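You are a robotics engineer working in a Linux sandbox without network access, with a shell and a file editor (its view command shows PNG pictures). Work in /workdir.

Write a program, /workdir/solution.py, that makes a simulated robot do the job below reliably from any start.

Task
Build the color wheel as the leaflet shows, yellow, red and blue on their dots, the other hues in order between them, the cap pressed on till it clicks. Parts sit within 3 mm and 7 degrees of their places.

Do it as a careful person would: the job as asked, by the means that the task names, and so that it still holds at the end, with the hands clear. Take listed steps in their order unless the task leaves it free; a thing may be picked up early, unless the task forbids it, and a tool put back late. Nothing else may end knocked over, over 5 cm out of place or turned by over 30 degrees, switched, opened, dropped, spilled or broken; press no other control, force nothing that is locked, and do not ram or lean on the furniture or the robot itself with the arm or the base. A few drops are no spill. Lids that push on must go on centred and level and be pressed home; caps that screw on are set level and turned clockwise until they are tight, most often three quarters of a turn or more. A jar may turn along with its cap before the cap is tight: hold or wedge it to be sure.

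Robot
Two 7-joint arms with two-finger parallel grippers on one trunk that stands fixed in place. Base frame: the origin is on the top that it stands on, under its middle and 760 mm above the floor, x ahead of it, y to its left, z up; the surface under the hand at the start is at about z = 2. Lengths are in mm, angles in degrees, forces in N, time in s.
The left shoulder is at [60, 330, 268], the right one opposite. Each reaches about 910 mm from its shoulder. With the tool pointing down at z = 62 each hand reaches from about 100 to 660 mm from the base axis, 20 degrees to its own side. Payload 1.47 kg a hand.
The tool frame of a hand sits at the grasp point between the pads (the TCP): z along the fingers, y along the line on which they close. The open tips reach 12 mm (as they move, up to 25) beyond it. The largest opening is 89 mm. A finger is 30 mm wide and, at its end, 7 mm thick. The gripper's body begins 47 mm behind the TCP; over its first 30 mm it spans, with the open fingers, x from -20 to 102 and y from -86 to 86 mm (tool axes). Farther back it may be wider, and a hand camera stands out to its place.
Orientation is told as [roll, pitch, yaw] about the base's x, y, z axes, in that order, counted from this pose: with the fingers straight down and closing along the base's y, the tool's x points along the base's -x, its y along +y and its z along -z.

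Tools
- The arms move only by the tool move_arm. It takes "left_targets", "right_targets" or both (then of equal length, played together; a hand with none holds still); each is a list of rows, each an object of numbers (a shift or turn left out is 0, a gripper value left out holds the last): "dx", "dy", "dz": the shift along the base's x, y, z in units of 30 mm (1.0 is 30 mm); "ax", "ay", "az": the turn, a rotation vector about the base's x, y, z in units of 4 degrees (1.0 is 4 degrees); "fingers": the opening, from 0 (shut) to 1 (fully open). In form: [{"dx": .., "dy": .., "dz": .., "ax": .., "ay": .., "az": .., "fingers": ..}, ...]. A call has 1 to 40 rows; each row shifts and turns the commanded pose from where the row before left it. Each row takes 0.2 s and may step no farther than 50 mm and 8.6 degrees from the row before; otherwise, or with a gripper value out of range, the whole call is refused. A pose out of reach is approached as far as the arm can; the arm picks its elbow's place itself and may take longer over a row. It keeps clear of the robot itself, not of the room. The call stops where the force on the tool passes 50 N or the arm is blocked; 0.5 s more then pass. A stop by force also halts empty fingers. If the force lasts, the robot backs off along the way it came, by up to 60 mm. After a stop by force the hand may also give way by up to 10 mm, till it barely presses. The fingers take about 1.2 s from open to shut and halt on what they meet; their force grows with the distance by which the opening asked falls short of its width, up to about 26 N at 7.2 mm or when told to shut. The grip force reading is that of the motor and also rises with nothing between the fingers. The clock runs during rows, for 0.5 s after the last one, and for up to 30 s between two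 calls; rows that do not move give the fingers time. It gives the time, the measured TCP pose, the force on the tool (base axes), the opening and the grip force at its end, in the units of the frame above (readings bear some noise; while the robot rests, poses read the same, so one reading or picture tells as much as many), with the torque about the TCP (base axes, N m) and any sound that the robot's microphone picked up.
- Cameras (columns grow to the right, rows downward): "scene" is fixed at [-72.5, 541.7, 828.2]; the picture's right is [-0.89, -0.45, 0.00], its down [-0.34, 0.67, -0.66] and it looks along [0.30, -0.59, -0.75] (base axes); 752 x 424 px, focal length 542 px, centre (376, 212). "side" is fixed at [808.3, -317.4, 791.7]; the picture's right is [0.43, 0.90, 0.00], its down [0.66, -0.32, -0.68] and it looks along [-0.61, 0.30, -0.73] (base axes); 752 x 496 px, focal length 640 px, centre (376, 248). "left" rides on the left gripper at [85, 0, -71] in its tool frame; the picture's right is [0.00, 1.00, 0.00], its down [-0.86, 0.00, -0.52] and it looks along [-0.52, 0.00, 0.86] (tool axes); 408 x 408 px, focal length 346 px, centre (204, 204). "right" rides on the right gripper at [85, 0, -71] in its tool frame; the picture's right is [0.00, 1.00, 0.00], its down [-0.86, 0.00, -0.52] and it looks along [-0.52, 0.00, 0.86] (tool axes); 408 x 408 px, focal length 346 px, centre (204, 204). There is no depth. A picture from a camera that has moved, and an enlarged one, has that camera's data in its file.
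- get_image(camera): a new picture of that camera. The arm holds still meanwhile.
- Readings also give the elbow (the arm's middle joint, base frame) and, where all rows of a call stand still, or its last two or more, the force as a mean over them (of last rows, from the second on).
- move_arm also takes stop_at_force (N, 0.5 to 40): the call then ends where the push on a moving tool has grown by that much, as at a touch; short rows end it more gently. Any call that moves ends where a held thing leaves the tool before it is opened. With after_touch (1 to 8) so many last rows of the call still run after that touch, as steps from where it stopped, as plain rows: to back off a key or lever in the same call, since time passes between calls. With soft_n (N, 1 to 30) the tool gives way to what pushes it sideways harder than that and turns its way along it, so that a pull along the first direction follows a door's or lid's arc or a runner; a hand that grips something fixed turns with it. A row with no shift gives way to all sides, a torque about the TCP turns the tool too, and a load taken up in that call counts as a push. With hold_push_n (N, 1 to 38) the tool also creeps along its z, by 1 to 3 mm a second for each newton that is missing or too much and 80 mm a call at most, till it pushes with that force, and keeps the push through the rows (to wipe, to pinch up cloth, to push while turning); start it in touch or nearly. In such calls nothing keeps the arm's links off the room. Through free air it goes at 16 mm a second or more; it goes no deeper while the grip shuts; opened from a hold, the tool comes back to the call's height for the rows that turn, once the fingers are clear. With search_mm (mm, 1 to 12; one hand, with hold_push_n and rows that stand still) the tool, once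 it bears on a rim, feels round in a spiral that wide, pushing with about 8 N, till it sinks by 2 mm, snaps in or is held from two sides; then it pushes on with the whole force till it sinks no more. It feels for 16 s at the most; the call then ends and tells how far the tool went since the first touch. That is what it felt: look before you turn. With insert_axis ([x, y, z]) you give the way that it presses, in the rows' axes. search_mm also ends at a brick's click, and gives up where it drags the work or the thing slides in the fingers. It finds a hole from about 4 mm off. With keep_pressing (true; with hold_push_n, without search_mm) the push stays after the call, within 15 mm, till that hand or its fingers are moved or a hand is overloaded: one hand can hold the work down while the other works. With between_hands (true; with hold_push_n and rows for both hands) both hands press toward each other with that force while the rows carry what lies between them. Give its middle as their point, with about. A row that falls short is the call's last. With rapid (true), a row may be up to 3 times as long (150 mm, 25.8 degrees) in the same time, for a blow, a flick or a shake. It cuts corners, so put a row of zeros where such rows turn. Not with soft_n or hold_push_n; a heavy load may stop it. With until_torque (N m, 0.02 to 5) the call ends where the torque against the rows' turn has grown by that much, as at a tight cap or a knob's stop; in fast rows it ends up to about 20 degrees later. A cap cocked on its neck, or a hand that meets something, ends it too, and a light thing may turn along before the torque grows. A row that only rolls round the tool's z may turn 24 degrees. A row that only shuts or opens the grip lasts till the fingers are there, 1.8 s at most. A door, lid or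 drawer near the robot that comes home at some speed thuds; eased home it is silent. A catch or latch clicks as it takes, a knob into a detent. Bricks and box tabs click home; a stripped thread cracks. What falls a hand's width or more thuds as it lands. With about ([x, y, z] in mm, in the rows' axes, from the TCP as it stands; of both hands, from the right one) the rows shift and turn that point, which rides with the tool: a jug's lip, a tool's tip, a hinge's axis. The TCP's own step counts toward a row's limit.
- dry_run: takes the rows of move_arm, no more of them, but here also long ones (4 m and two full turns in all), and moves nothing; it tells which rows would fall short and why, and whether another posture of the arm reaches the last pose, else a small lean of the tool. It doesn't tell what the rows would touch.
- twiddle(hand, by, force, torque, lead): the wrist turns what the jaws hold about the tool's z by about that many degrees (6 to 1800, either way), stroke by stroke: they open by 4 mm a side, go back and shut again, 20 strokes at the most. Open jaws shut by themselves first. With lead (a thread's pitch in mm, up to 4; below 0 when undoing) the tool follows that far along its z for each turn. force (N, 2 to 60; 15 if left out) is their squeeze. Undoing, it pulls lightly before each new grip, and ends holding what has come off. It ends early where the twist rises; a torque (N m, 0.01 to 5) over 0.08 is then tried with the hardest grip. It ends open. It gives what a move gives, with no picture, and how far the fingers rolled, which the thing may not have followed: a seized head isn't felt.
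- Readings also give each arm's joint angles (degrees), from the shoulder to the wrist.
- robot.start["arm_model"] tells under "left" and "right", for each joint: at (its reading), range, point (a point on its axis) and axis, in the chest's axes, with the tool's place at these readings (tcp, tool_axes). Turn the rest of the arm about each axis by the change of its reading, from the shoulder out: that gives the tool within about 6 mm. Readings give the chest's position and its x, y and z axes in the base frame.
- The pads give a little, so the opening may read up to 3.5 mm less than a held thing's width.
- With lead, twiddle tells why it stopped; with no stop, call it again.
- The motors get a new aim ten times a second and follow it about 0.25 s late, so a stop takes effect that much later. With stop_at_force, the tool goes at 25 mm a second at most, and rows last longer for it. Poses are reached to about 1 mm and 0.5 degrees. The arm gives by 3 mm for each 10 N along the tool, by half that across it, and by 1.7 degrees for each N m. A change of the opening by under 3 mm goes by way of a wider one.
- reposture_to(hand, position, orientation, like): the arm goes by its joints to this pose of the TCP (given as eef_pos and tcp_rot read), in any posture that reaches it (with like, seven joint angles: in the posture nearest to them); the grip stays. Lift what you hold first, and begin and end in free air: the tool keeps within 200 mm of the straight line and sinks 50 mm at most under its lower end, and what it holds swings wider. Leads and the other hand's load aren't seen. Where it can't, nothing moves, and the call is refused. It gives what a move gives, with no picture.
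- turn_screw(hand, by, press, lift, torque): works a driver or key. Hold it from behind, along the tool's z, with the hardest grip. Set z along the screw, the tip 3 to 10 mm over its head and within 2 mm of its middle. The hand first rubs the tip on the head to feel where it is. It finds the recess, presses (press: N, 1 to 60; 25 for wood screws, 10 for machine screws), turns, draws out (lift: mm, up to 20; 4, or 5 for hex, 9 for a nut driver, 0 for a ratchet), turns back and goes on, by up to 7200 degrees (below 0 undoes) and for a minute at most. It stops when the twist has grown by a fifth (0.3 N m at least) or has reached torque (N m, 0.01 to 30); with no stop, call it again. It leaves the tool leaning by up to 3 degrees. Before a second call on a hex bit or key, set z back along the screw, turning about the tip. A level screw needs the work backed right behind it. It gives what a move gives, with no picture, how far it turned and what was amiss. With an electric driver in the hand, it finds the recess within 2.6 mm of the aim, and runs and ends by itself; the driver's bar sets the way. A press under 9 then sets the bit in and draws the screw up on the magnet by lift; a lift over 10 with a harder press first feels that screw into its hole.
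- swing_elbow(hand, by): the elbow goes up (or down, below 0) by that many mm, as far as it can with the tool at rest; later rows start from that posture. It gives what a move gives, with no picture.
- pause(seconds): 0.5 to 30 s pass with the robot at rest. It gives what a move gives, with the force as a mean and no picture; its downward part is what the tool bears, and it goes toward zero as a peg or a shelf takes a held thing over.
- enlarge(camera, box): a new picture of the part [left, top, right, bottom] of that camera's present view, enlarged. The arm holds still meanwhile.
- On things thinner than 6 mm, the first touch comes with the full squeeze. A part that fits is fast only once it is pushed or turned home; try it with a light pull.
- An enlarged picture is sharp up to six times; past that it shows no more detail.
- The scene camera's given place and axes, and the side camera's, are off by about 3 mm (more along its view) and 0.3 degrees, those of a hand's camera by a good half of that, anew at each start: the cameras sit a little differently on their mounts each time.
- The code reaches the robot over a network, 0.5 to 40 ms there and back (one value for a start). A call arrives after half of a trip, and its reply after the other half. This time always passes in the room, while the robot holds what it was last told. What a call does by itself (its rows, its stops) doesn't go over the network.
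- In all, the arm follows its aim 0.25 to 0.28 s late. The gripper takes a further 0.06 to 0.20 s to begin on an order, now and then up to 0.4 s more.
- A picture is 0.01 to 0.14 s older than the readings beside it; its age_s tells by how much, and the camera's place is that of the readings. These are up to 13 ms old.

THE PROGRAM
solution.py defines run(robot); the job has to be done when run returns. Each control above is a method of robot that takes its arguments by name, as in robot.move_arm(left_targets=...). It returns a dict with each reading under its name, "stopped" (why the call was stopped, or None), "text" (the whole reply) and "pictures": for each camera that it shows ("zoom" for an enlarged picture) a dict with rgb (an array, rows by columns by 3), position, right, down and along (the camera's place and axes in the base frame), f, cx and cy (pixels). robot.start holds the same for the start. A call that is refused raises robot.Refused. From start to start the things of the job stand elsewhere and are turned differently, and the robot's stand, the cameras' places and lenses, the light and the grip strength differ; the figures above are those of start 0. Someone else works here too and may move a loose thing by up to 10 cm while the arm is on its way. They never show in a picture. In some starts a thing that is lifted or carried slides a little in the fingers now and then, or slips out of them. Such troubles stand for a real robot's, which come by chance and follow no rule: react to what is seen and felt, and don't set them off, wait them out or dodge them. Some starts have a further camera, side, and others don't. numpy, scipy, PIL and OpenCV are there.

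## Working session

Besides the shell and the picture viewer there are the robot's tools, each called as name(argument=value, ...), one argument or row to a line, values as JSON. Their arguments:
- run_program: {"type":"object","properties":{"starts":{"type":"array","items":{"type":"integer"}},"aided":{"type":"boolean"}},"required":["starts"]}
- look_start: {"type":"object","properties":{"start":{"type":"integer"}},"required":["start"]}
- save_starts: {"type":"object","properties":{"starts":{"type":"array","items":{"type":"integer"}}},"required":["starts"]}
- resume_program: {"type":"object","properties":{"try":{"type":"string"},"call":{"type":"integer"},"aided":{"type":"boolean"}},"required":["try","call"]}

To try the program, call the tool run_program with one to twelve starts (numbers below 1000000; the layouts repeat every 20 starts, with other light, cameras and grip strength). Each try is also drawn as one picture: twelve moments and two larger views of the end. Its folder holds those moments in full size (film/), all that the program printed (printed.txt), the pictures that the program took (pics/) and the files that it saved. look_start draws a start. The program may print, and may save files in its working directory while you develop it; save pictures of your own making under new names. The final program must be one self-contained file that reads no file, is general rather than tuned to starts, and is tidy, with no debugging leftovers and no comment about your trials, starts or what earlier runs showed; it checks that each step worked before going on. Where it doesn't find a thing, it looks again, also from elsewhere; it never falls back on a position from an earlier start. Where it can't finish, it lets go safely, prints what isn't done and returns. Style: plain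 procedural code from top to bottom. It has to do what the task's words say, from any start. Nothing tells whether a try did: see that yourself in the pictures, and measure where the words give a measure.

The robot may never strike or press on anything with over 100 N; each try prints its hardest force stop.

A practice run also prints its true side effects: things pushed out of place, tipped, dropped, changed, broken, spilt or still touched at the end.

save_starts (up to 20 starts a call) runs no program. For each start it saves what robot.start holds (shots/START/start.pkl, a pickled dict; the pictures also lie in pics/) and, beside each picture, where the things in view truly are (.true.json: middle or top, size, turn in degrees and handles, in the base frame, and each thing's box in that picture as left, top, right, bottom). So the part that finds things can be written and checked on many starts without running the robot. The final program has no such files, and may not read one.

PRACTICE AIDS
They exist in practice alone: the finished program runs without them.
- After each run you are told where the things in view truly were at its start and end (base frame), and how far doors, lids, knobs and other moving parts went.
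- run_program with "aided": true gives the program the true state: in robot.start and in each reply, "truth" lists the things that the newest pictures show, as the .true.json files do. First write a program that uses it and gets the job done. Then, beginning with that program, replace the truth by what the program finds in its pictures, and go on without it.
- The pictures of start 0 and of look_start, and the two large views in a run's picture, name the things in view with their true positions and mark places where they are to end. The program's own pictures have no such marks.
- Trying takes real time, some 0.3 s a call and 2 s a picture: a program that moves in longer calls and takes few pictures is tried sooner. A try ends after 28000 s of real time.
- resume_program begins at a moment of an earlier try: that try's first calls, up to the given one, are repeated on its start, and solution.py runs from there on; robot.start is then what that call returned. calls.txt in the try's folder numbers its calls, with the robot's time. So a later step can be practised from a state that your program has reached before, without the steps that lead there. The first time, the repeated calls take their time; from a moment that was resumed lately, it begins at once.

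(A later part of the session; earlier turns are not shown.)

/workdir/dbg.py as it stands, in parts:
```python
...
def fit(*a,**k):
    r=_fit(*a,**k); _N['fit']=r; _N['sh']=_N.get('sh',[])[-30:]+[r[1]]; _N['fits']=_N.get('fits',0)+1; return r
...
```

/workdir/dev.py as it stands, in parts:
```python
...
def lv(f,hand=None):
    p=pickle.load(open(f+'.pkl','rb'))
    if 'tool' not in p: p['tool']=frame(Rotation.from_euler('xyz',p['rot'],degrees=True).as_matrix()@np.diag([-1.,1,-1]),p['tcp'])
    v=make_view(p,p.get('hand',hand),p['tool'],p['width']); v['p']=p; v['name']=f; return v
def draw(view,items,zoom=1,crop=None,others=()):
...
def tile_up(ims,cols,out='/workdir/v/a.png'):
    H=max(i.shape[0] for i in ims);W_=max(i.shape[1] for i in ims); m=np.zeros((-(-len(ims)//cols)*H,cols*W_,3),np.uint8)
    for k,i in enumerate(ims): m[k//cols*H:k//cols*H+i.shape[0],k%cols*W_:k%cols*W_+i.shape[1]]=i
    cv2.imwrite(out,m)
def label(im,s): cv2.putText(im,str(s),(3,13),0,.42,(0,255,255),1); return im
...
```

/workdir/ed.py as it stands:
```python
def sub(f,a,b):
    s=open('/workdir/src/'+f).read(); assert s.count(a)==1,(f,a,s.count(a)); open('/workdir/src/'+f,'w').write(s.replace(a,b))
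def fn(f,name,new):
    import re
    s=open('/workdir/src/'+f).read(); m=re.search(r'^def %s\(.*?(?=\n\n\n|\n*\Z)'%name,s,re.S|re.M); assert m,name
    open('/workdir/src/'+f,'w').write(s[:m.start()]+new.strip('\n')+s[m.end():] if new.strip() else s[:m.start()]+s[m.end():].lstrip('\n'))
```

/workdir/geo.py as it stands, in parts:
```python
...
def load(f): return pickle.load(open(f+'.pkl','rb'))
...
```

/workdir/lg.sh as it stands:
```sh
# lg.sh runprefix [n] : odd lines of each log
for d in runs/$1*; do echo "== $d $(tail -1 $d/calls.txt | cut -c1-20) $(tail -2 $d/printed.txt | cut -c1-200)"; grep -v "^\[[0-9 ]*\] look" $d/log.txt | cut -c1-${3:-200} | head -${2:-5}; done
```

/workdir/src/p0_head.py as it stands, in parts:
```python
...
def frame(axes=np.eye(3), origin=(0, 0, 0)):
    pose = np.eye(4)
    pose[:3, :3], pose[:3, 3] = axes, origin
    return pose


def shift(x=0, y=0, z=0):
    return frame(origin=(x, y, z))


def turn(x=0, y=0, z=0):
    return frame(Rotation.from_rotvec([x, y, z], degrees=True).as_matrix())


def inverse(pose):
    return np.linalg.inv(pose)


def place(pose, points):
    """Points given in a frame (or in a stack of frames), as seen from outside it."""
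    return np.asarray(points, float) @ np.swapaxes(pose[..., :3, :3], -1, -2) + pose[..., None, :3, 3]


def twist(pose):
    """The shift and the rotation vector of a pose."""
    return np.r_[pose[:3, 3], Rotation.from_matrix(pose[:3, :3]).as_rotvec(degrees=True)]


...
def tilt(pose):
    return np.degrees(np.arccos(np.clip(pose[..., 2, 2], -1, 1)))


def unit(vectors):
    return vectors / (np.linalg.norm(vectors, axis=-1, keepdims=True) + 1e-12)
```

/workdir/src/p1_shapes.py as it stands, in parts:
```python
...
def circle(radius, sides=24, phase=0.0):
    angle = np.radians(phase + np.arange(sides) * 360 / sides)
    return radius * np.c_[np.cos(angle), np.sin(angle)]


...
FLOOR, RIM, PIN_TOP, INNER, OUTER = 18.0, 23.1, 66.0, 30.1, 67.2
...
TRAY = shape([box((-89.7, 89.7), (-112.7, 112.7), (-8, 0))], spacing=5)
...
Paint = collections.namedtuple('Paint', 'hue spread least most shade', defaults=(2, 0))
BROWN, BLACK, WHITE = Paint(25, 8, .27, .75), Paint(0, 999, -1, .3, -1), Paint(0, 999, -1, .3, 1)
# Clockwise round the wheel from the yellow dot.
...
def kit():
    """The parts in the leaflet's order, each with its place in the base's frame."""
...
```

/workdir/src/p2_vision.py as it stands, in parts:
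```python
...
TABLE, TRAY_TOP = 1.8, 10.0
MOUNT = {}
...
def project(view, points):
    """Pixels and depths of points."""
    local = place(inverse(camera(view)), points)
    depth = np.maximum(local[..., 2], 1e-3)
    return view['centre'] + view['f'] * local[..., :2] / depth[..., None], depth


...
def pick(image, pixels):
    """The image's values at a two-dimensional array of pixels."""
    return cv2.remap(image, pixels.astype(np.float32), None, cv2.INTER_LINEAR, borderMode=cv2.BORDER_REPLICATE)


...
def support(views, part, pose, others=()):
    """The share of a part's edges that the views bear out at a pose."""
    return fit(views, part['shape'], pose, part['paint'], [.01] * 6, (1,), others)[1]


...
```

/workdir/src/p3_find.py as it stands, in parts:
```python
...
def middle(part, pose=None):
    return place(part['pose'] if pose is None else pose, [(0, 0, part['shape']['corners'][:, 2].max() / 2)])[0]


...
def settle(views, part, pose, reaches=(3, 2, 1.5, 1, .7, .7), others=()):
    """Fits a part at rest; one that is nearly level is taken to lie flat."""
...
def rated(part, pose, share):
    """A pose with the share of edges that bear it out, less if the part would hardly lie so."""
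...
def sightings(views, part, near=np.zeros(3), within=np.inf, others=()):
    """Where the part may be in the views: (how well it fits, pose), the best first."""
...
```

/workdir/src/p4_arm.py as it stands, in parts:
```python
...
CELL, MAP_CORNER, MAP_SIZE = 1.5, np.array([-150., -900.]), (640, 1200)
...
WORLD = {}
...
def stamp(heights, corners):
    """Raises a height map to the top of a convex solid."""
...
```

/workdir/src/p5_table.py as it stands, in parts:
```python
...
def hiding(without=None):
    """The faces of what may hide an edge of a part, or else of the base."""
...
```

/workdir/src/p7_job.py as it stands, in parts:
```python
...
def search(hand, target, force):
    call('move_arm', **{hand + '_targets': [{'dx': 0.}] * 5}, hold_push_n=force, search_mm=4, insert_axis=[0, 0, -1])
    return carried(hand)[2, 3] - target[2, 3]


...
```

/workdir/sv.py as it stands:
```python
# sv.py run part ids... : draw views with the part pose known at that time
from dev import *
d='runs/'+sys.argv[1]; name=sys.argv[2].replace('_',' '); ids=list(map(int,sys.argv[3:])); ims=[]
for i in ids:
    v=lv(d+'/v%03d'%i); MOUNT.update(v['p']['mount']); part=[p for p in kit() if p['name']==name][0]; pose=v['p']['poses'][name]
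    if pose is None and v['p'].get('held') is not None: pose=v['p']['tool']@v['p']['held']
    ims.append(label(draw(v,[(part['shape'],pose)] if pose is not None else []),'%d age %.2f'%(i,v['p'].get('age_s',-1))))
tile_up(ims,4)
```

View /workdir/v/a.png

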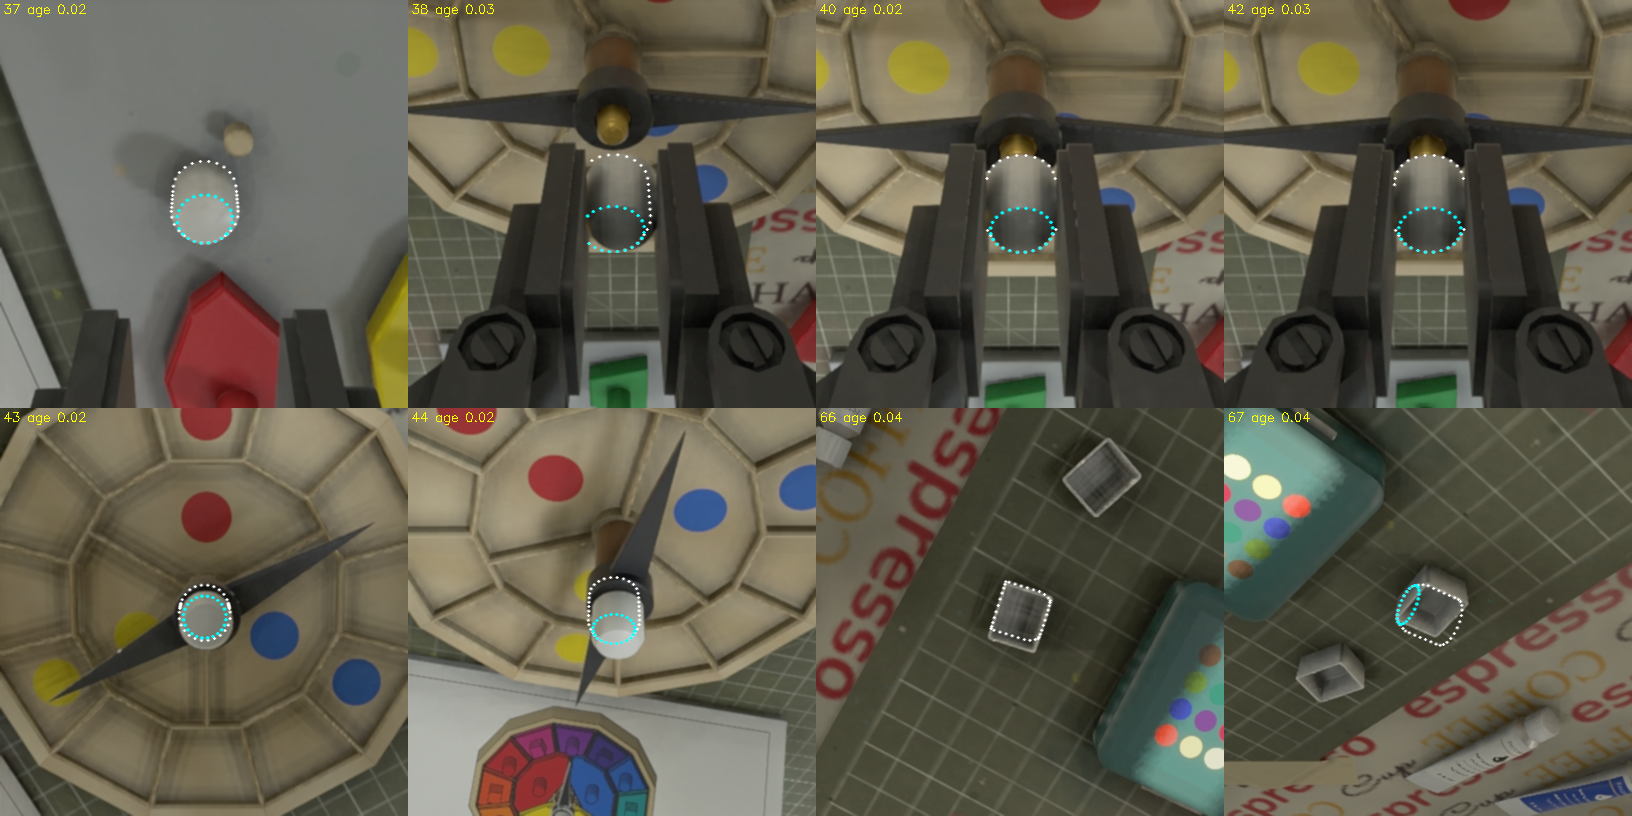

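```bash
cd /workdir && python sv.py 019_start15 collar 22 24 25 26 30 31 38 39; sh lg.sh 019_start17 90 180
```

```text
== runs/019_start17 968 1798.3 s move_ar Not finished: the collar could not be put in its place.
[43 57] map_room trays ['[ 265.8 -472.2   10. ] y0.1 t0.0', '[267.2  93.1  10. ] y0.0 t0.0'] (4.0s)
[66 94] calibrate [ 267.8 -193.8    1.9] y0.8 t0.0 share 0.91 L [ 84.4  -0.5 -69.9] R [ 86.3   1.4 -69.4] (1.3s)
[66 94] map_room trays ['[ 266.8 -472.5   10. ] y-0.0 t0.0', '[267.   93.1  10. ] y0.0 t0.0'] (2.8s)
[66 94] note_parts missing [] (32.3s)
[72 134] inspect collar 0.56 [ 171.4 -550.7   10.3] y71.8 t90.1 mid [ 159.9 -548.    10.3] v[19, 20]  (2.8s)
[78 152] inspect collar 0.50 [ 171.7 -550.5   10.4] y40.0 t90.4 mid [ 160.2 -547.8   10.3] v[21, 22]  (3.0s)
[78 152] locate collar 371.5 mm 89.9 deg  (12.1s)
[78 152] plan collar right lean 45 pitch 45 c[-14.   0.  20.] rest None (1.8s)
[79 159]    ! refused reposture_to it found no way there; nothing moved [ 152. -546.   99.] [-103.  -38.    0.  180.   58.   56. -132.]
[84 166]    ! refused reposture_to it found no way there; nothing moved [ 190. -498.  117.] [ -92.  -44.    0.  178.   44.   66. -132.]
[84 166] travel right False to [ 152.1 -546.1   99.3] y-13.3 t134.9 at [239.7 -70.5 229.8] y-179.9 t179.9 q [  56.  -31.   -1.  145.   -1.   66. -124.] want [-103.  -38.    0.  180
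[84 166] pick_up False w23.7 
[92 178] inspect collar 0.59 [ 171.8 -550.8   11.1] y96.8 t92.2 mid [ 160.4 -548.    10.7] v[23, 24]  (4.0s)
[98 198] inspect collar 0.59 [ 171.7 -550.7   10.5] y64.8 t90.7 mid [ 160.2 -548.1   10.4] v[25, 26]  (4.6s)
[98 198] locate collar 371.2 mm 87.8 deg  (14.6s)
[98 198] plan collar right lean 28 pitch 60 c[15.  0. 18.] rest None (2.5s)
[102 209] support 0.56 v[27] [ 148.6 -545.     7.9] y-75.8 t87.4 
[108 219] pick_up True w15.9 
[108 219] hover NONE gap [array([-12.3]), array([-4.3]), array([3.7])] 
[112 226] held v28 True w15.9 s[29 64] n2 moved [ 1.2 -0.   2.2  0.  -1.   0.1] off [-13.8 121.   67.  -90.4  46.6  88.6]
[115 231] held v29 True w15.9 s[60 59] n2 moved [-0.   0.1 -0.1 -0.2  0.  -0.4] off [-12.9 121.1  -5.2 -89.9  46.   89.4]
[117 232] held v30 True w15.9 s[60 57] n2 moved [ 0.  -0.1  0.   0.1 -0.   0.1] off [-14.5 120.9  -5.1 -89.9  46.   89.3]
[118 235] lower high 3.7 F[-1.1  0.3  0. ] 
[121 239] put_aside [250.7 -72.1   9.9] y58.1 t87.5 
[128 251] inspect collar 0.64 [251.4 -71.6  10.4] y33.3 t89.9 mid [245.2 -61.6  10.4] v[31, 32]  (3.0s)
[128 251] locate collar 124.2 mm 89.9 deg  (3.0s)
[128 251] plan collar right lean 46 pitch 45 c[-14.   0.  20.] rest None (3.9s)
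[132 262] support 0.71 v[33] [238.7 -51.2  10.5] y34.6 t90.6 
[138 273] pick_up True w15.6 
[142 278] held v34 True w15.6 s[71 78] n2 moved [ 0.   0.3 -0.1 -0.5 -3.4 -0.4] off [  0.8  -0.1  61.5  -2.2  -2.6 -44.4]
[143 278] base_in_place True 0.94 [-0.1 -0.   0.1 -0.  -0.   0.1] 
[146 280] held v36 True w15.6 s[60 60] n2 moved [ 0.1  0.1  0.1 -0.   0.  -0.1] off [  0.2  -0.3  47.3   0.1  -0.1 -44.8]
[148 284] lower high -0.3 F[-0.6  0.3  1.6] 
[158 300] inspect collar 0.40 [ 268.4 -198.8   20.5] y-6.5 t0.0 mid [ 268.4 -198.8   32.3] v[37, 38]  (4.7s)
[164 324] inspect collar 0.16 [ 164.4 -583.4    3.2] y4.2 t0.0 mid [ 164.4 -583.4   15. ] v[39, 40]  (7.5s)
[182 358] follow_base [ 260.7 -400.1    2.7] y79.8 t1.1 0.32 (2.1s)
[224 418] note_parts missing [] (24.7s)
[224 418] resurvey  (29.4s)
[233 461] inspect collar 0.54 [ 268.6 -194.1   25.2] y3.2 t0.0 mid [ 268.6 -194.1   37. ] v[58, 59]  (3.0s)
[233 461] locate collar 205.8 mm 1.0 deg  (61.0s)
[233 461] plan collar right lean 15 pitch 15 c[10. -0. 15.] rest None (2.1s)
[237 470] support 0.65 v[60] [ 268.6 -194.    25. ] y-92.5 t0.1 
[243 480] pick_up True w15.5 
[246 482] held v61 True w15.5 s[53 54] n19 moved [-0.1 -0.1 -0.4 -0.   0.  -0.3] off [  -0.9   -0.4   60.3   -0.1   -0.1 -179.6]
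[247 482] base_in_place False 0.31 [ 0.5 -1.   0.3  0.1  0.1 -1.4] 
[265 512] follow_base [ 258.5 -401.7    0.6] y79.5 t1.0 0.32 (1.5s)
[272 523] held v68 True w15.5 s[53 52] n19 moved [-0.  -0.  -0.  -0.  -0.  -0.1] off [  1.5  -0.7  62.2  -0.3  -0.1 165.1]
[273 523] base_in_place False 0.28 [-0.1 -0.2 -0.2  0.  -0.  -0.9] 
[291 554] follow_base [ 259.1 -402.3    0.3] y78.8 t0.5 0.30 (1.3s)
[298 566] held v75 True w15.5 s[50 49] n19 moved [-0.   0.1 -0.1  0.1 -0.   0. ] off [  0.6   0.2  61.9   0.2  -0.2 179.7]
[301 568] held v76 True w15.5 s[47 45] n19 moved [ -0.1  -0.2  -0.6   1.1 -14.8   1.1] off [ -2.    3.3  46.4  10.  -19.8 177.3]
[303 570] held v77 True w15.5 s[51 51] n19 moved [-0.   0.  -0.1  0.2  0.   0. ] off [  0.3  -0.5  46.5  -0.4  -0.5 179.8]
[305 576] lower high -0.7 F[-0.4 -0.5 -0.5] 
[326 611] follow_base [ 259.1 -401.7    0.5] y79.6 t0.4 0.35 (1.3s)
[369 674] note_parts missing [] (26.5s)
[369 674] resurvey  (29.7s)
[377 711] inspect collar 0.46 [ 261.  -401.8   19.8] y8.9 t2.9 mid [ 261.5 -402.    31.6] v[95, 96]  (5.1s)
[383 733] inspect collar 0.47 [ 263.1 -401.3   19.4] y-7.0 t0.0 mid [ 263.1 -401.3   31.2] v[97, 98]  (3.5s)
[383 733] locate collar 5.7 mm 0.4 deg [ 1.2 -3.7 -4.2 -0.4 -0.2] (16.0s)
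[383 733] plan collar right lean 15 pitch 15 c[-10.   0.  19.] rest None (1.6s)
[387 745] support 0.41 v[99] [ 264.4 -400.1   17. ] y-140.6 t6.6 
[393 755] pick_up True w17.1 
[396 757] held v100 True w17.1 s[10 30] n19 moved [-1.8  0.1  9.   3.8  6.6 -4.9] off [ -0.2   2.8  52.    8.5  -1.6 125.8]
[397 757] base_in_place False 0.28 [-0.3 -0.3  0.2 -0.   0.  -0.6] 
[415 788] follow_base [ 258.8 -402.     0.7] y79.3 t0.4 0.32 (1.3s)
[422 798] held v107 True w17.1 s[48 50] n19 moved [0.  0.1 0.  0.3 0.  0.1] off [  0.3  -0.1  61.9   0.    0.5 120.2]
[423 798] base_in_place False 0.29 [-0.1  0.1  0.3  0.   0.  -0.3] 
[441 828] follow_base [ 259.2 -402.     0.9] y79.7 t0.6 0.31 (1.4s)
[448 840] held v114 True w17.1 s[50 49] n19 moved [ 0.   0.1  0.1 -0.2  0.   0.4] off [  1.   -0.1  61.5  -0.   -0.1 119.8]
[451 842] held v115 True w17.1 s[49 49] n19 moved [ 0.   0.1 -0.   0.2  0.   0.1] off [ -0.6   1.   47.8   0.1   0.1 119.7]
[453 844] held v116 True w17.1 s[61 60] n2 moved [ 0.   0.  -0.  -0.1  0.   0.2] off [  0.2  -0.1  46.5   0.1   0.  120. ]
[455 850] lower high -1.6 F[ 0.2 -0.1  0.7] 
[465 863] inspect collar 0.44 [ 257.5 -399.9   20. ] y-160.9 t4.1 mid [ 257.7 -400.7   31.8] v[117, 118]  (3.4s)
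[471 881] inspect collar 0.34 [ 263.2 -396.1   21.5] y-5.5 t14.1 mid [ 261.1 -398.1   32.9] v[119, 120]  (3.7s)
[471 881] locate collar 4.9 mm 3.5 deg [ 1.9  2.  -4.  -2.2 -3.6] (12.4s)
[471 881] plan collar right lean 16 pitch 15 c[-10.   0.  19.] rest None (1.4s)
[475 893] support 0.28 v[121] [ 262.2 -398.    18.1] y100.2 t12.4 
[478 899] feel short 2.1 F[-0.7  0.2  0.6] 
[482 904] pick_up False w0.2 
[489 913] inspect collar 0.49 [ 259.6 -399.5   19.4] y7.2 t0.0 mid [ 259.6 -399.5   31.2] v[122, 123]  (3.5s)
[495 931] inspect collar 0.11 [ 258.6 -397.6   21.2] y8.1 t12.3 mid [ 260.1 -399.6   32.7] v[124, 125]  (3.2s)
[495 931] locate collar 5.4 mm 0.6 deg [ 2.7  0.1 -4.6 -0.5  0.5] (11.9s)
[495 931] plan collar right lean 15 pitch 15 c[10.  0. 19.] rest None (1.5s)
[499 939] support 0.27 v[126] [ 258.5 -399.2   17.1] y160.9 t3.6 
[505 950] pick_up True w16.7 
[508 952] held v127 True w16.7 s[13 23] n5 moved [ 2.7  0.1  9.4 -0.4  2.2  2.6] off [-0.  -0.7 52.3 -1.9  1.6 57.5]
[509 952] base_in_place False 0.27 [ 0.   0.4 -0.1 -0.  -0.  -0.1] 
[527 982] follow_base [ 258.8 -401.8    0.8] y79.6 t0.2 0.32 (1.7s)
[534 992] held v134 True w16.7 s[67 71] n2 moved [ 0.  -0.2  0.  -0.3 -0.  -0. ] off [ 0.   0.3 61.6  0.2  0.4 45. ]
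[535 992] base_in_place False 0.30 [-0.2  0.   0.   0.   0.  -1.1] 
```

View /workdir/v/a.png

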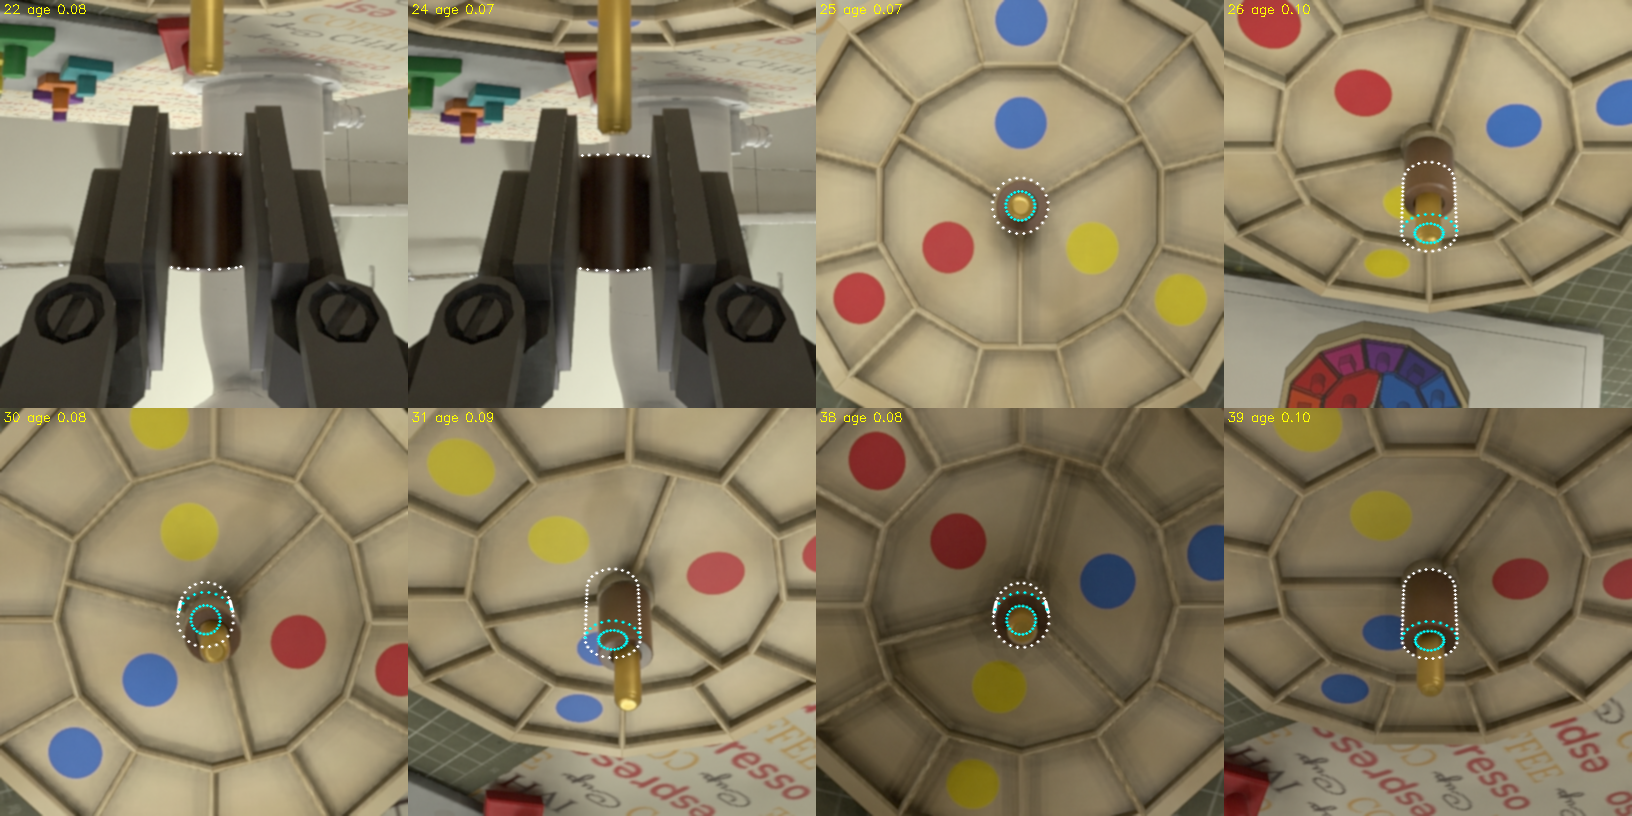

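```bash
cd /workdir && python - <<'E'
from dev import *
ims=[]
for d,name,ids in (('019_start7','collar',(21,22,24,26)),('019_start15','pointer',(43,45,46,48)),('019_start17','collar',(19,20,41,42))):
  for i in ids:
    v=lv('runs/'+d+'/v%03d'%i); MOUNT.update(v['p']['mount']); part=[p for p in kit() if p['name']==name][0]; pose=v['p']['poses'][name]
    if pose is None and v['p'].get('held') is not None: pose=v['p']['tool']@v['p']['held']
    ims.append(label(draw(v,[(part['shape'],pose)] if pose is not None else []),'%d'%(i)))
tile_up(ims,4)
E
```

```text
(no output)
```

View /workdir/v/a.png

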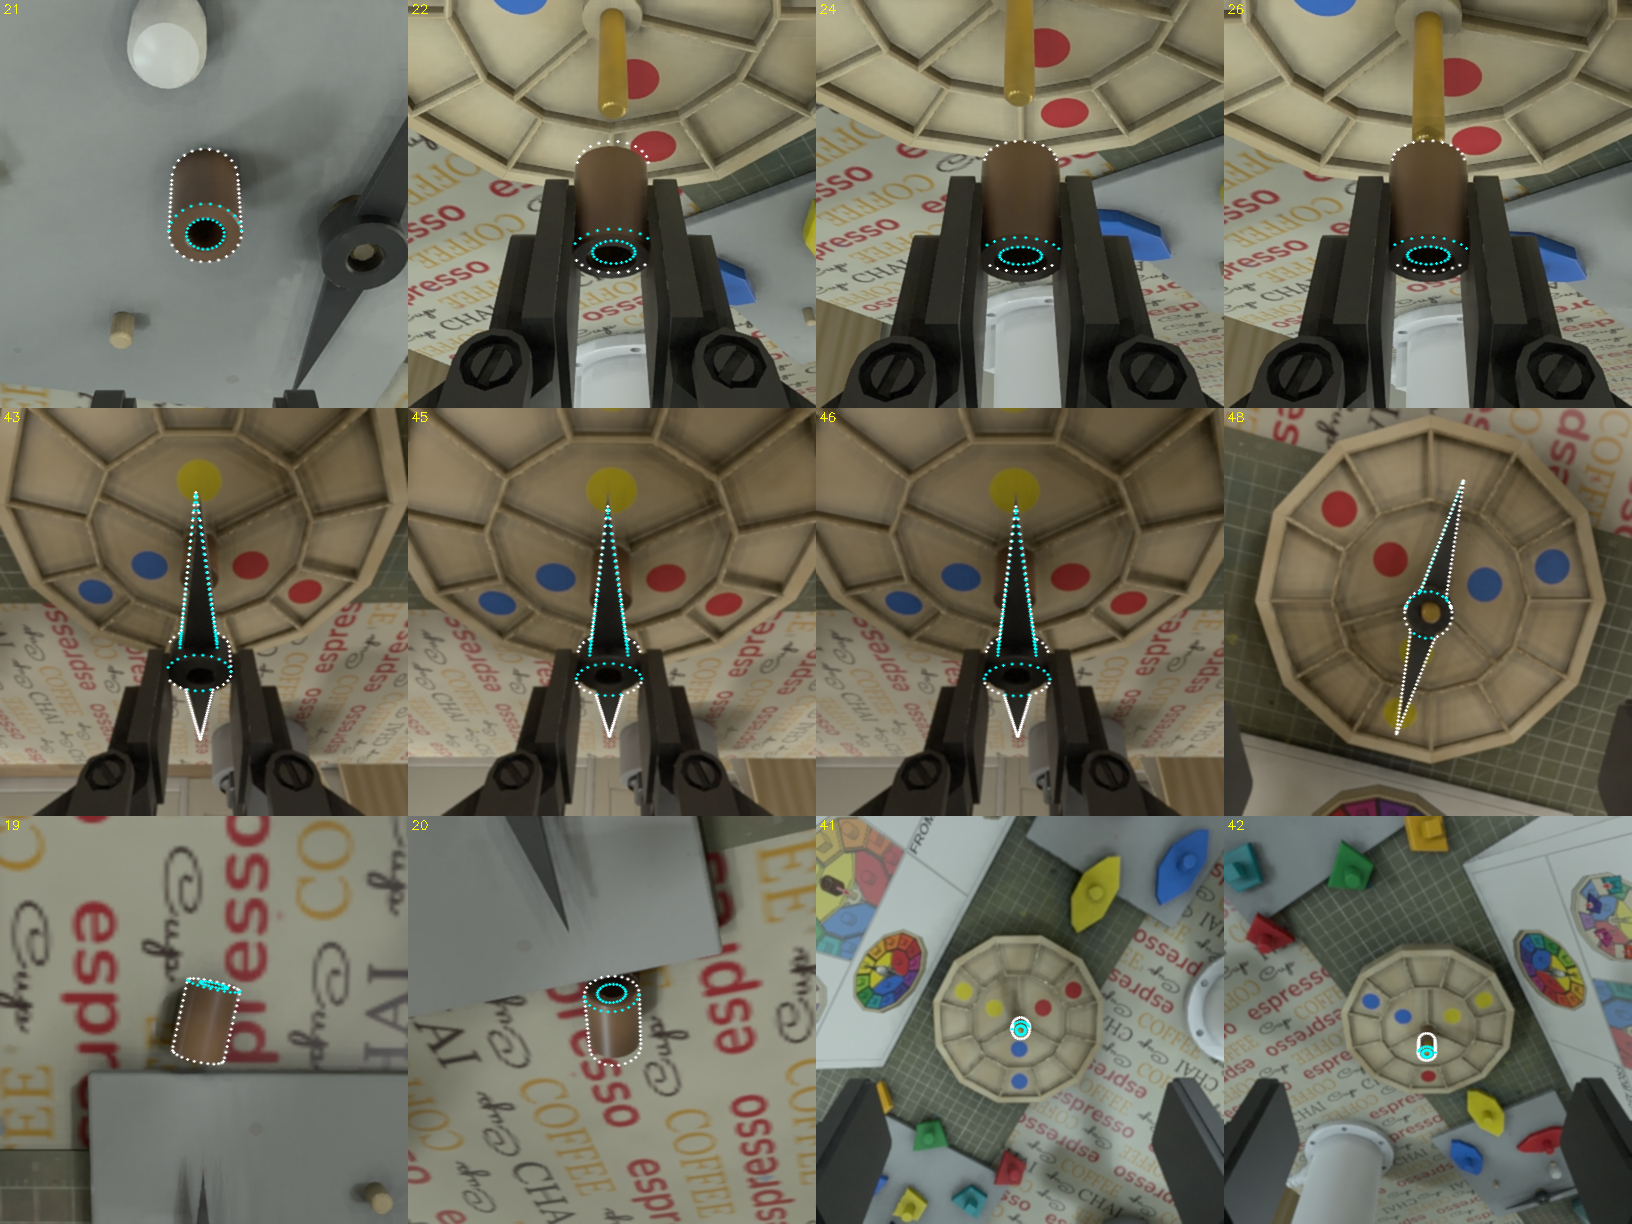

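```bash
cd /workdir && python - <<'E'
from ed import *
sub('p1_shapes.py',"""BROWN, BLACK, WHITE =""","""BROWN, BLACK, WHITE =""")
E
cat > t30.py <<'E'
from dev import *
import re
def held_views(d):
    out=[];name=None
    for l in open('runs/'+d+'/log.txt'):
        m=re.search(r'\] plan (.*?) (left|right) lean',l)
        if m: name=m[1]
        m=re.search(r'\] held v(\d+)',l)
        if m: out.append((name,int(m[1])))
        if 'pick_up True' in l: out.append(None)
    return [b for a,b in zip(out,out[1:]) if a is None and b]
if __name__=='__main__':
  ims=[]
  for d in ('019_start3','019_start7','019_start15','019_start17','016_start3','016_start7'):
    for name,i in held_views(d)[:4]:
        if name=='pointer': continue
        v=lv('runs/'+d+'/v%03d'%i); MOUNT.update(v['p']['mount']); part=[p for p in kit() if p['name']==name][0]
        T=v['p']['tool']; pose=T@v['p']['held']
        closing=T[:3,1]; up=unit(np.array([0,0,1])-closing[2]*closing)
        pads=frame(np.array([np.cross(closing, up), closing, up]).T, place(T, [(0, 0, 20)])[0])
        s='%s %s %d'%(d,name,i)
        for paint in (part['paint'],None):
          for play in ((.1, 1, .3, 1, .2, 3),(2,1.5,2,2,4,8)):
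            p,sh=fit([v],part['shape'],pose,paint,play,(3,2,1.5,1,.7,.7),axes=pads)
            t=twist(inverse(pads)@p@inverse(pose)@pads)
            s+=' | %.2f x%4.1f z%4.1f p%4.1f'%(sh,t[0],t[2],t[4])
        print(s); ims.append(label(draw(v,[(part['shape'],p)],crop=(middle(part,p),22,270)),'%s %d'%(d[4:],i)))
  tile_up(ims,6)
E
OMP_NUM_THREADS=1 python t30.py
```

```text
019_start3 collar 22 | 0.41 x 0.0 z 0.5 p-0.0 | 0.39 x 0.0 z 0.8 p 1.0 | 0.86 x 0.0 z 0.7 p-0.0 | 0.91 x-0.1 z 1.0 p 2.1
019_start3 cap 38 | 0.44 x 0.0 z 0.2 p-0.0 | 0.43 x-1.6 z 1.7 p 1.4 | 0.91 x-0.0 z-0.2 p 0.0 | 0.88 x-0.6 z 0.3 p 1.2
019_start3 cap 73 | 0.27 x-0.0 z-0.0 p 0.0 | 0.29 x-0.8 z-0.6 p 1.2 | 0.61 x 0.0 z 0.1 p-0.0 | 0.64 x-3.6 z 2.1 p-2.3
019_start7 collar 22 | 0.26 x-0.0 z-0.1 p-0.0 | 0.61 x 3.7 z-2.4 p 2.1 | 0.90 x 0.1 z 1.1 p 0.1 | 0.94 x 0.3 z 1.3 p-0.9
019_start7 cap 47 | 0.33 x 0.0 z 0.2 p 0.0 | 0.49 x-0.1 z 0.6 p 0.3 | 0.94 x 0.0 z 0.3 p-0.0 | 0.94 x-0.1 z 0.5 p-0.3
019_start15 collar 22 | 0.94 x-0.0 z 0.0 p-0.0 | 0.93 x-0.8 z 0.0 p 0.2 | 0.97 x-0.0 z 0.0 p-0.0 | 0.97 x-0.8 z 0.0 p 0.2
019_start15 collar 35 | 0.47 x 0.1 z 1.0 p 0.0 | 0.61 x 0.0 z 1.5 p-0.4 | 0.90 x 0.1 z 1.3 p-0.0 | 0.92 x-0.1 z 1.6 p-0.6
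019_start15 cap 55 | 0.49 x-0.0 z-0.2 p 0.0 | 0.50 x-0.4 z 0.1 p 0.5 | 0.94 x-0.0 z-0.2 p 0.0 | 0.95 x-0.3 z 0.1 p 0.6
019_start17 collar 28 | 0.30 x-0.0 z-0.3 p-0.0 | 0.59 x-0.9 z-1.8 p-2.0 | 0.52 x-0.0 z-0.5 p-0.0 | 0.64 x-0.3 z-1.8 p 2.9
019_start17 collar 34 | 0.72 x-0.0 z 0.1 p-0.0 | 0.90 x-2.4 z 0.2 p-1.1 | 0.80 x-0.0 z 0.1 p-0.0 | 0.98 x-2.5 z 0.2 p-1.1
019_start17 collar 61 | 0.53 x 0.0 z 0.4 p 0.0 | 0.59 x 2.0 z-1.4 p 0.9 | 0.94 x 0.0 z 0.4 p-0.0 | 0.95 x 0.2 z 0.5 p-0.9
019_start17 collar 100 | 0.09 x 0.0 z 0.0 p 0.0 | 0.10 x-0.8 z-0.2 p 2.0 | 0.54 x-0.0 z-0.1 p 0.0 | 0.58 x-0.6 z 0.6 p 1.2
016_start3 collar 22 | 0.49 x 0.0 z 0.6 p-0.0 | 0.49 x 0.2 z 0.7 p-0.3 | 0.90 x 0.0 z 0.7 p-0.0 | 0.89 x 0.3 z 0.7 p-0.3
016_start7 collar 22 | 0.53 x-0.0 z-0.1 p-0.0 | 0.54 x 0.4 z-0.5 p 0.0 | 0.92 x-0.0 z 0.0 p-0.0 | 0.90 x-0.2 z-0.2 p 2.2
016_start7 collar 43 | 0.59 x-0.1 z-0.8 p 0.0 | 0.62 x-1.0 z-0.4 p-0.6 | 0.87 x-0.1 z-0.8 p-0.0 | 0.91 x-1.0 z-0.3 p 1.8
```

View /workdir/v/a.png

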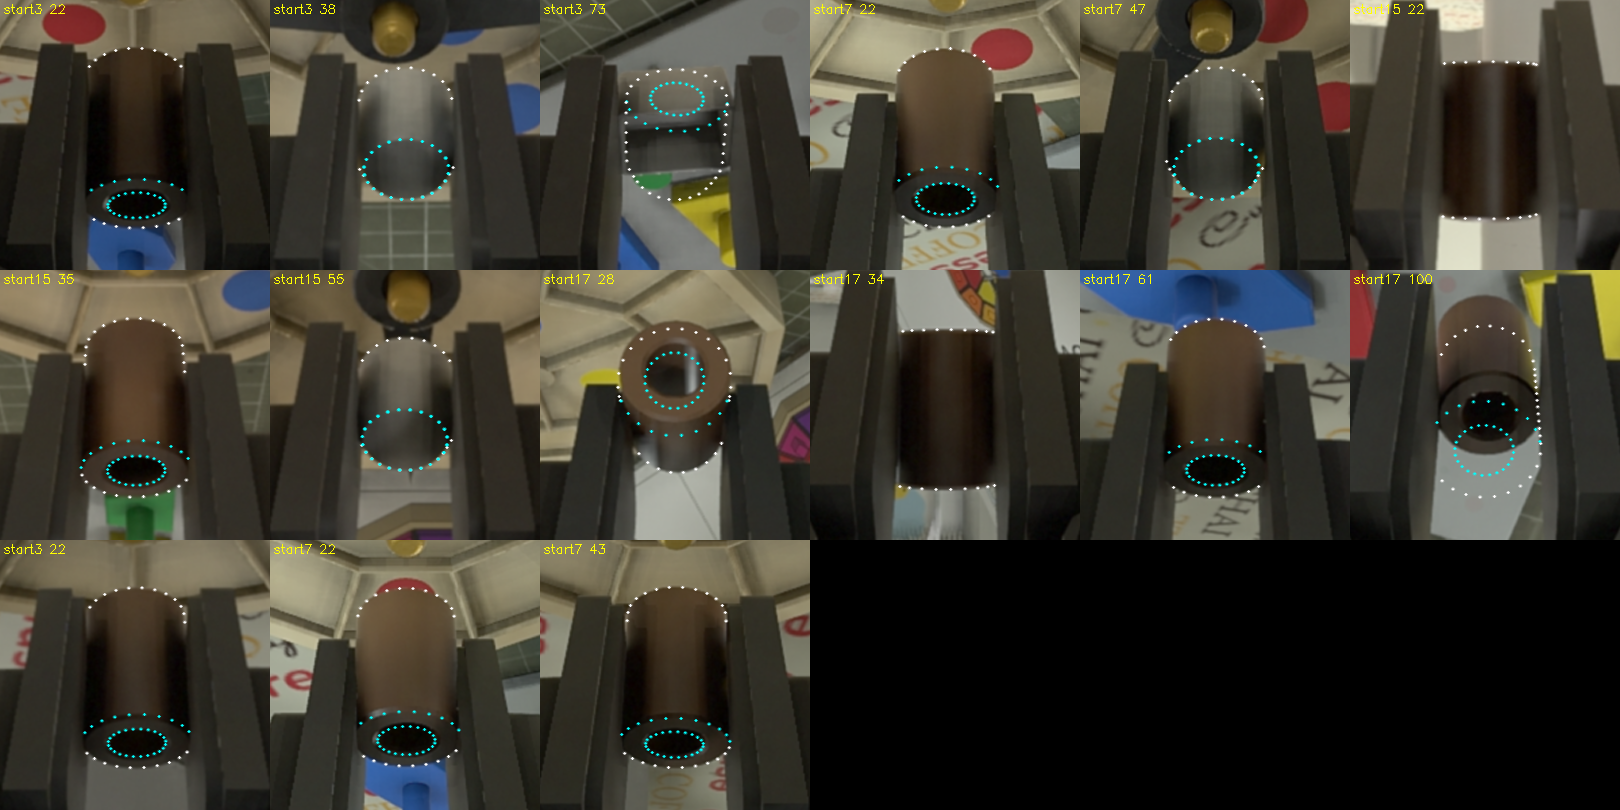

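```bash
cd /workdir && cat > t31.py <<'E'
from dev import *
import re
def setup(d,v):
    p=v['p']; MOUNT.update(p['mount']); WORLD.update(base=p['base'],parts=kit(),failed=[])
    for q in WORLD['parts']: q['pose']=p['poses'][q['name']]
ims=[]
for d in sys.argv[1:]:
    n=0; WORLD['room']=None
    for l in open('runs/'+d+'/log.txt'):
        m=re.search(r'\] inspect (collar|cap|pointer) ([\d.]+) .* t([\d.]+) mid \[(.*?)\] v\[(.*?)\]',l)
        if not m or n>=9: continue
        n+=1; views=[lv('runs/'+d+'/v%03d'%int(i)) for i in m[5].split(',')]; setup(d,views[0])
        if WORLD['room'] is None:
            t=[x for x in open('runs/'+d+'/log.txt') if 'map_room' in x][-1]; room=np.full(MAP_SIZE,TABLE,np.float32)
            for a in re.findall(r"'\[(.*?)\] y",t): stamp(room,place(shift(*map(float,a.split())),TRAY['corners']))
            WORLD['room']=room
        part=[p for p in WORLD['parts'] if p['name']==m[1]][0]; mid=np.array(m[4].split(),float); others=hiding(part)
        found=sightings(views,part,mid,25,others)
        if np.linalg.norm(mid[:2]-WORLD['base'][:2,3])<10: found.append(rated(part,*settle(views,part,WORLD['base']@part['home']@turn(z=0),others=others)))
        if not found: print(d,m[1],m[2],'none'); continue
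        s,pose=max(found,key=lambda f:f[0]); g=support(views,part,pose,others)
        p2,u=settle(views,dict(part,paint=None),pose,(1.5,1,.7,.7),others)
        print(d[4:],m[1],m[5],'log',m[2],'| gated %.2f ungated %.2f regated %.2f'%(g,u,support(views,part,p2,others)),'tilt %.0f'%tilt(p2),middle(part,p2).round(1),'moved',np.linalg.norm(middle(part,p2)-middle(part,pose)).round(1),flush=True)
E
(OMP_NUM_THREADS=1 python t31.py 019_start3 019_start7 > /tmp/a.txt & OMP_NUM_THREADS=1 python t31.py 019_start15 019_start17 > /tmp/b.txt; wait); cat /tmp/a.txt /tmp/b.txt
```

```text
start3 collar 19, 20 log 0.83 | gated 0.45 ungated 0.71 regated 0.49 tilt 11 [ 215.9 -242.9   22.8] moved 0.4
start3 collar 25, 26 log 0.80 | gated 0.72 ungated 0.92 regated 0.72 tilt 0 [267.2  60.7  37.1] moved 0.1
start3 pointer 27, 28 log 0.82 | gated 0.85 ungated 0.90 regated 0.85 tilt 0 [ 267.1 -297.9   21.6] moved 0.1
start3 pointer 33, 34 log 0.77 | gated 0.69 ungated 0.92 regated 0.69 tilt 0 [267.   60.2  54.6] moved 0.1
start3 cap 35, 36 log 0.73 | gated 0.55 ungated 0.73 regated 0.58 tilt 0 [ 318.  -228.4   20.2] moved 0.9
start3 cap 43, 44 log 0.30 | gated 0.72 ungated 0.87 regated 0.72 tilt 0 [267.4  59.7  69.2] moved 0.0
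019_start3 cap 0.08 none
start3 cap 47, 48 log 0.24 | gated 0.31 ungated 0.50 regated 0.32 tilt 12 [ 273.2 -664.2   10.9] moved 0.3
019_start3 cap 0.53 none
start7 collar 19, 20 log 0.86 | gated 0.85 ungated 0.95 regated 0.85 tilt 0 [ 272.1 -305.8   22.1] moved 0.1
start7 collar 27, 28 log 0.85 | gated 0.79 ungated 0.94 regated 0.78 tilt 0 [241.7 -22.4  36.8] moved 0.1
start7 pointer 29, 30 log 0.83 | gated 0.87 ungated 0.91 regated 0.87 tilt 0 [ 266.7 -347.8   21.8] moved 0.1
start7 pointer 42, 43 log 0.88 | gated 0.80 ungated 0.92 regated 0.80 tilt 0 [241.3 -22.6  55.5] moved 0.0
start7 cap 44, 45 log 0.73 | gated 0.54 ungated 0.70 regated 0.55 tilt 0 [ 307.1 -290.9   20.8] moved 0.1
start7 cap 50, 51 log 0.83 | gated 0.74 ungated 0.90 regated 0.74 tilt 0 [241.1 -23.8  68.9] moved 0.0
start15 collar 19, 20 log 0.66 | gated 0.73 ungated 0.83 regated 0.75 tilt 89 [ 241.4 -349.8   10.3] moved 0.2
start15 collar 25, 26 log 0.45 | gated 0.69 ungated 0.91 regated 0.71 tilt 0 [267.7  60.4  36.2] moved 0.0
start15 collar 27, 28 log 0.05 | gated 0.10 ungated 0.37 regated 0.11 tilt 39 [ 193.1 -339.7   23.9] moved 0.4
start15 collar 30, 31 log 0.59 | gated 0.61 ungated 0.88 regated 0.62 tilt 0 [267.1  60.4  36.5] moved 0.1
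start15 collar 32, 33 log 0.05 | gated 0.11 ungated 0.38 regated 0.11 tilt 35 [ 195.9 -338.9   15.9] moved 0.1
start15 collar 38, 39 log 0.66 | gated 0.60 ungated 0.84 regated 0.58 tilt 3 [267.5  59.7  36.2] moved 0.2
start15 pointer 40, 41 log 0.80 | gated 0.84 ungated 0.89 regated 0.84 tilt 0 [ 266.9 -298.2   21.2] moved 0.4
start15 pointer 48, 49 log 0.51 | gated 0.42 ungated 0.86 regated 0.42 tilt 0 [266.8  59.9  53.9] moved 0.4
019_start15 pointer 0.05 none
start17 collar 19, 20 log 0.56 | gated 0.56 ungated 0.76 regated 0.58 tilt 90 [ 159.1 -548.    10. ] moved 0.5
start17 collar 21, 22 log 0.50 | gated 0.51 ungated 0.75 regated 0.54 tilt 90 [ 159.5 -547.8    9.9] moved 0.5
start17 collar 23, 24 log 0.59 | gated 0.47 ungated 0.83 regated 0.58 tilt 92 [ 160.5 -547.6    9.8] moved 0.9
start17 collar 25, 26 log 0.59 | gated 0.50 ungated 0.84 regated 0.59 tilt 90 [ 160.2 -547.8    9.9] moved 0.6
start17 collar 31, 32 log 0.64 | gated 0.67 ungated 0.86 regated 0.70 tilt 94 [244.8 -60.8  10.8] moved 0.3
start17 collar 37, 38 log 0.40 | gated 0.70 ungated 0.91 regated 0.70 tilt 0 [ 268.6 -194.    37. ] moved 0.1
start17 collar 39, 40 log 0.16 | gated 0.16 ungated 0.38 regated 0.15 tilt 0 [ 164.2 -583.4   14.9] moved 0.3
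start17 collar 58, 59 log 0.54 | gated 0.66 ungated 0.87 regated 0.66 tilt 0 [ 268.6 -194.1   36.9] moved 0.1
start17 collar 95, 96 log 0.46 | gated 0.39 ungated 0.64 regated 0.39 tilt 2 [ 261.1 -402.4   33.9] moved 0.2
```

```bash
cd /workdir && cat > t32.py <<'E'
from dev import *
# colour of the dots in the wide views, many runs
for d in sorted(glob.glob('runs/01[259]_start*')):
    fs=sorted(glob.glob(d+'/v0[01]*.pkl'))
    if len(fs)<19: continue
    p=pickle.load(open(fs[18],'rb')); MOUNT.update(p['mount']); B=p['base']
    if abs(MOUNT['left'][0,3])<20: continue
    s=d[5:]
    for i in (12,15):
        v=lv(fs[i][:-4]); hsv=cv2.cvtColor(v['rgb'],cv2.COLOR_RGB2HSV); s+=' | '+v['hand'][0]
        for way in circle(1,3):
            px=project(v,place(B,[(*(OUTER*way),FLOOR)]))[0]; h=pick(hsv,px[None])[0,0]; s+=' %3.0f/%.2f'%(h[0],h[1])
        px=project(v,place(B,[(*(OUTER*circle(1,6)[1]),FLOOR)]))[0]; h=pick(hsv,px[None])[0,0]; s+=' wood %3.0f/%.2f'%(h[0],h[1])
    print(s)
E
OMP_NUM_THREADS=1 python t32.py
```

```text
015_start3 | l  53/0.84 221/0.71 360/0.79 wood  41/0.34 | r  51/0.91 222/0.71 140/0.81 wood  39/0.37
015_start7 | l  55/0.84 219/0.74   1/0.78 wood  43/0.37 | r  56/0.83 221/0.70 360/0.74 wood  48/0.30
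019_start15 | l  50/0.90 220/0.72   1/0.84 wood  38/0.43 | r  51/0.88 221/0.66   1/0.78 wood  40/0.40
019_start17 | l  59/0.88 220/0.77 359/0.74 wood  54/0.30 | r  55/0.84 221/0.70   1/0.80 wood  45/0.34
019_start3 | l  53/0.85 221/0.72 360/0.78 wood  41/0.34 | r  52/0.89 222/0.69 214/0.80 wood  39/0.38
019_start7 | l  55/0.84 220/0.74   0/0.78 wood  43/0.37 | r  56/0.84 221/0.71 359/0.75 wood  49/0.30
```

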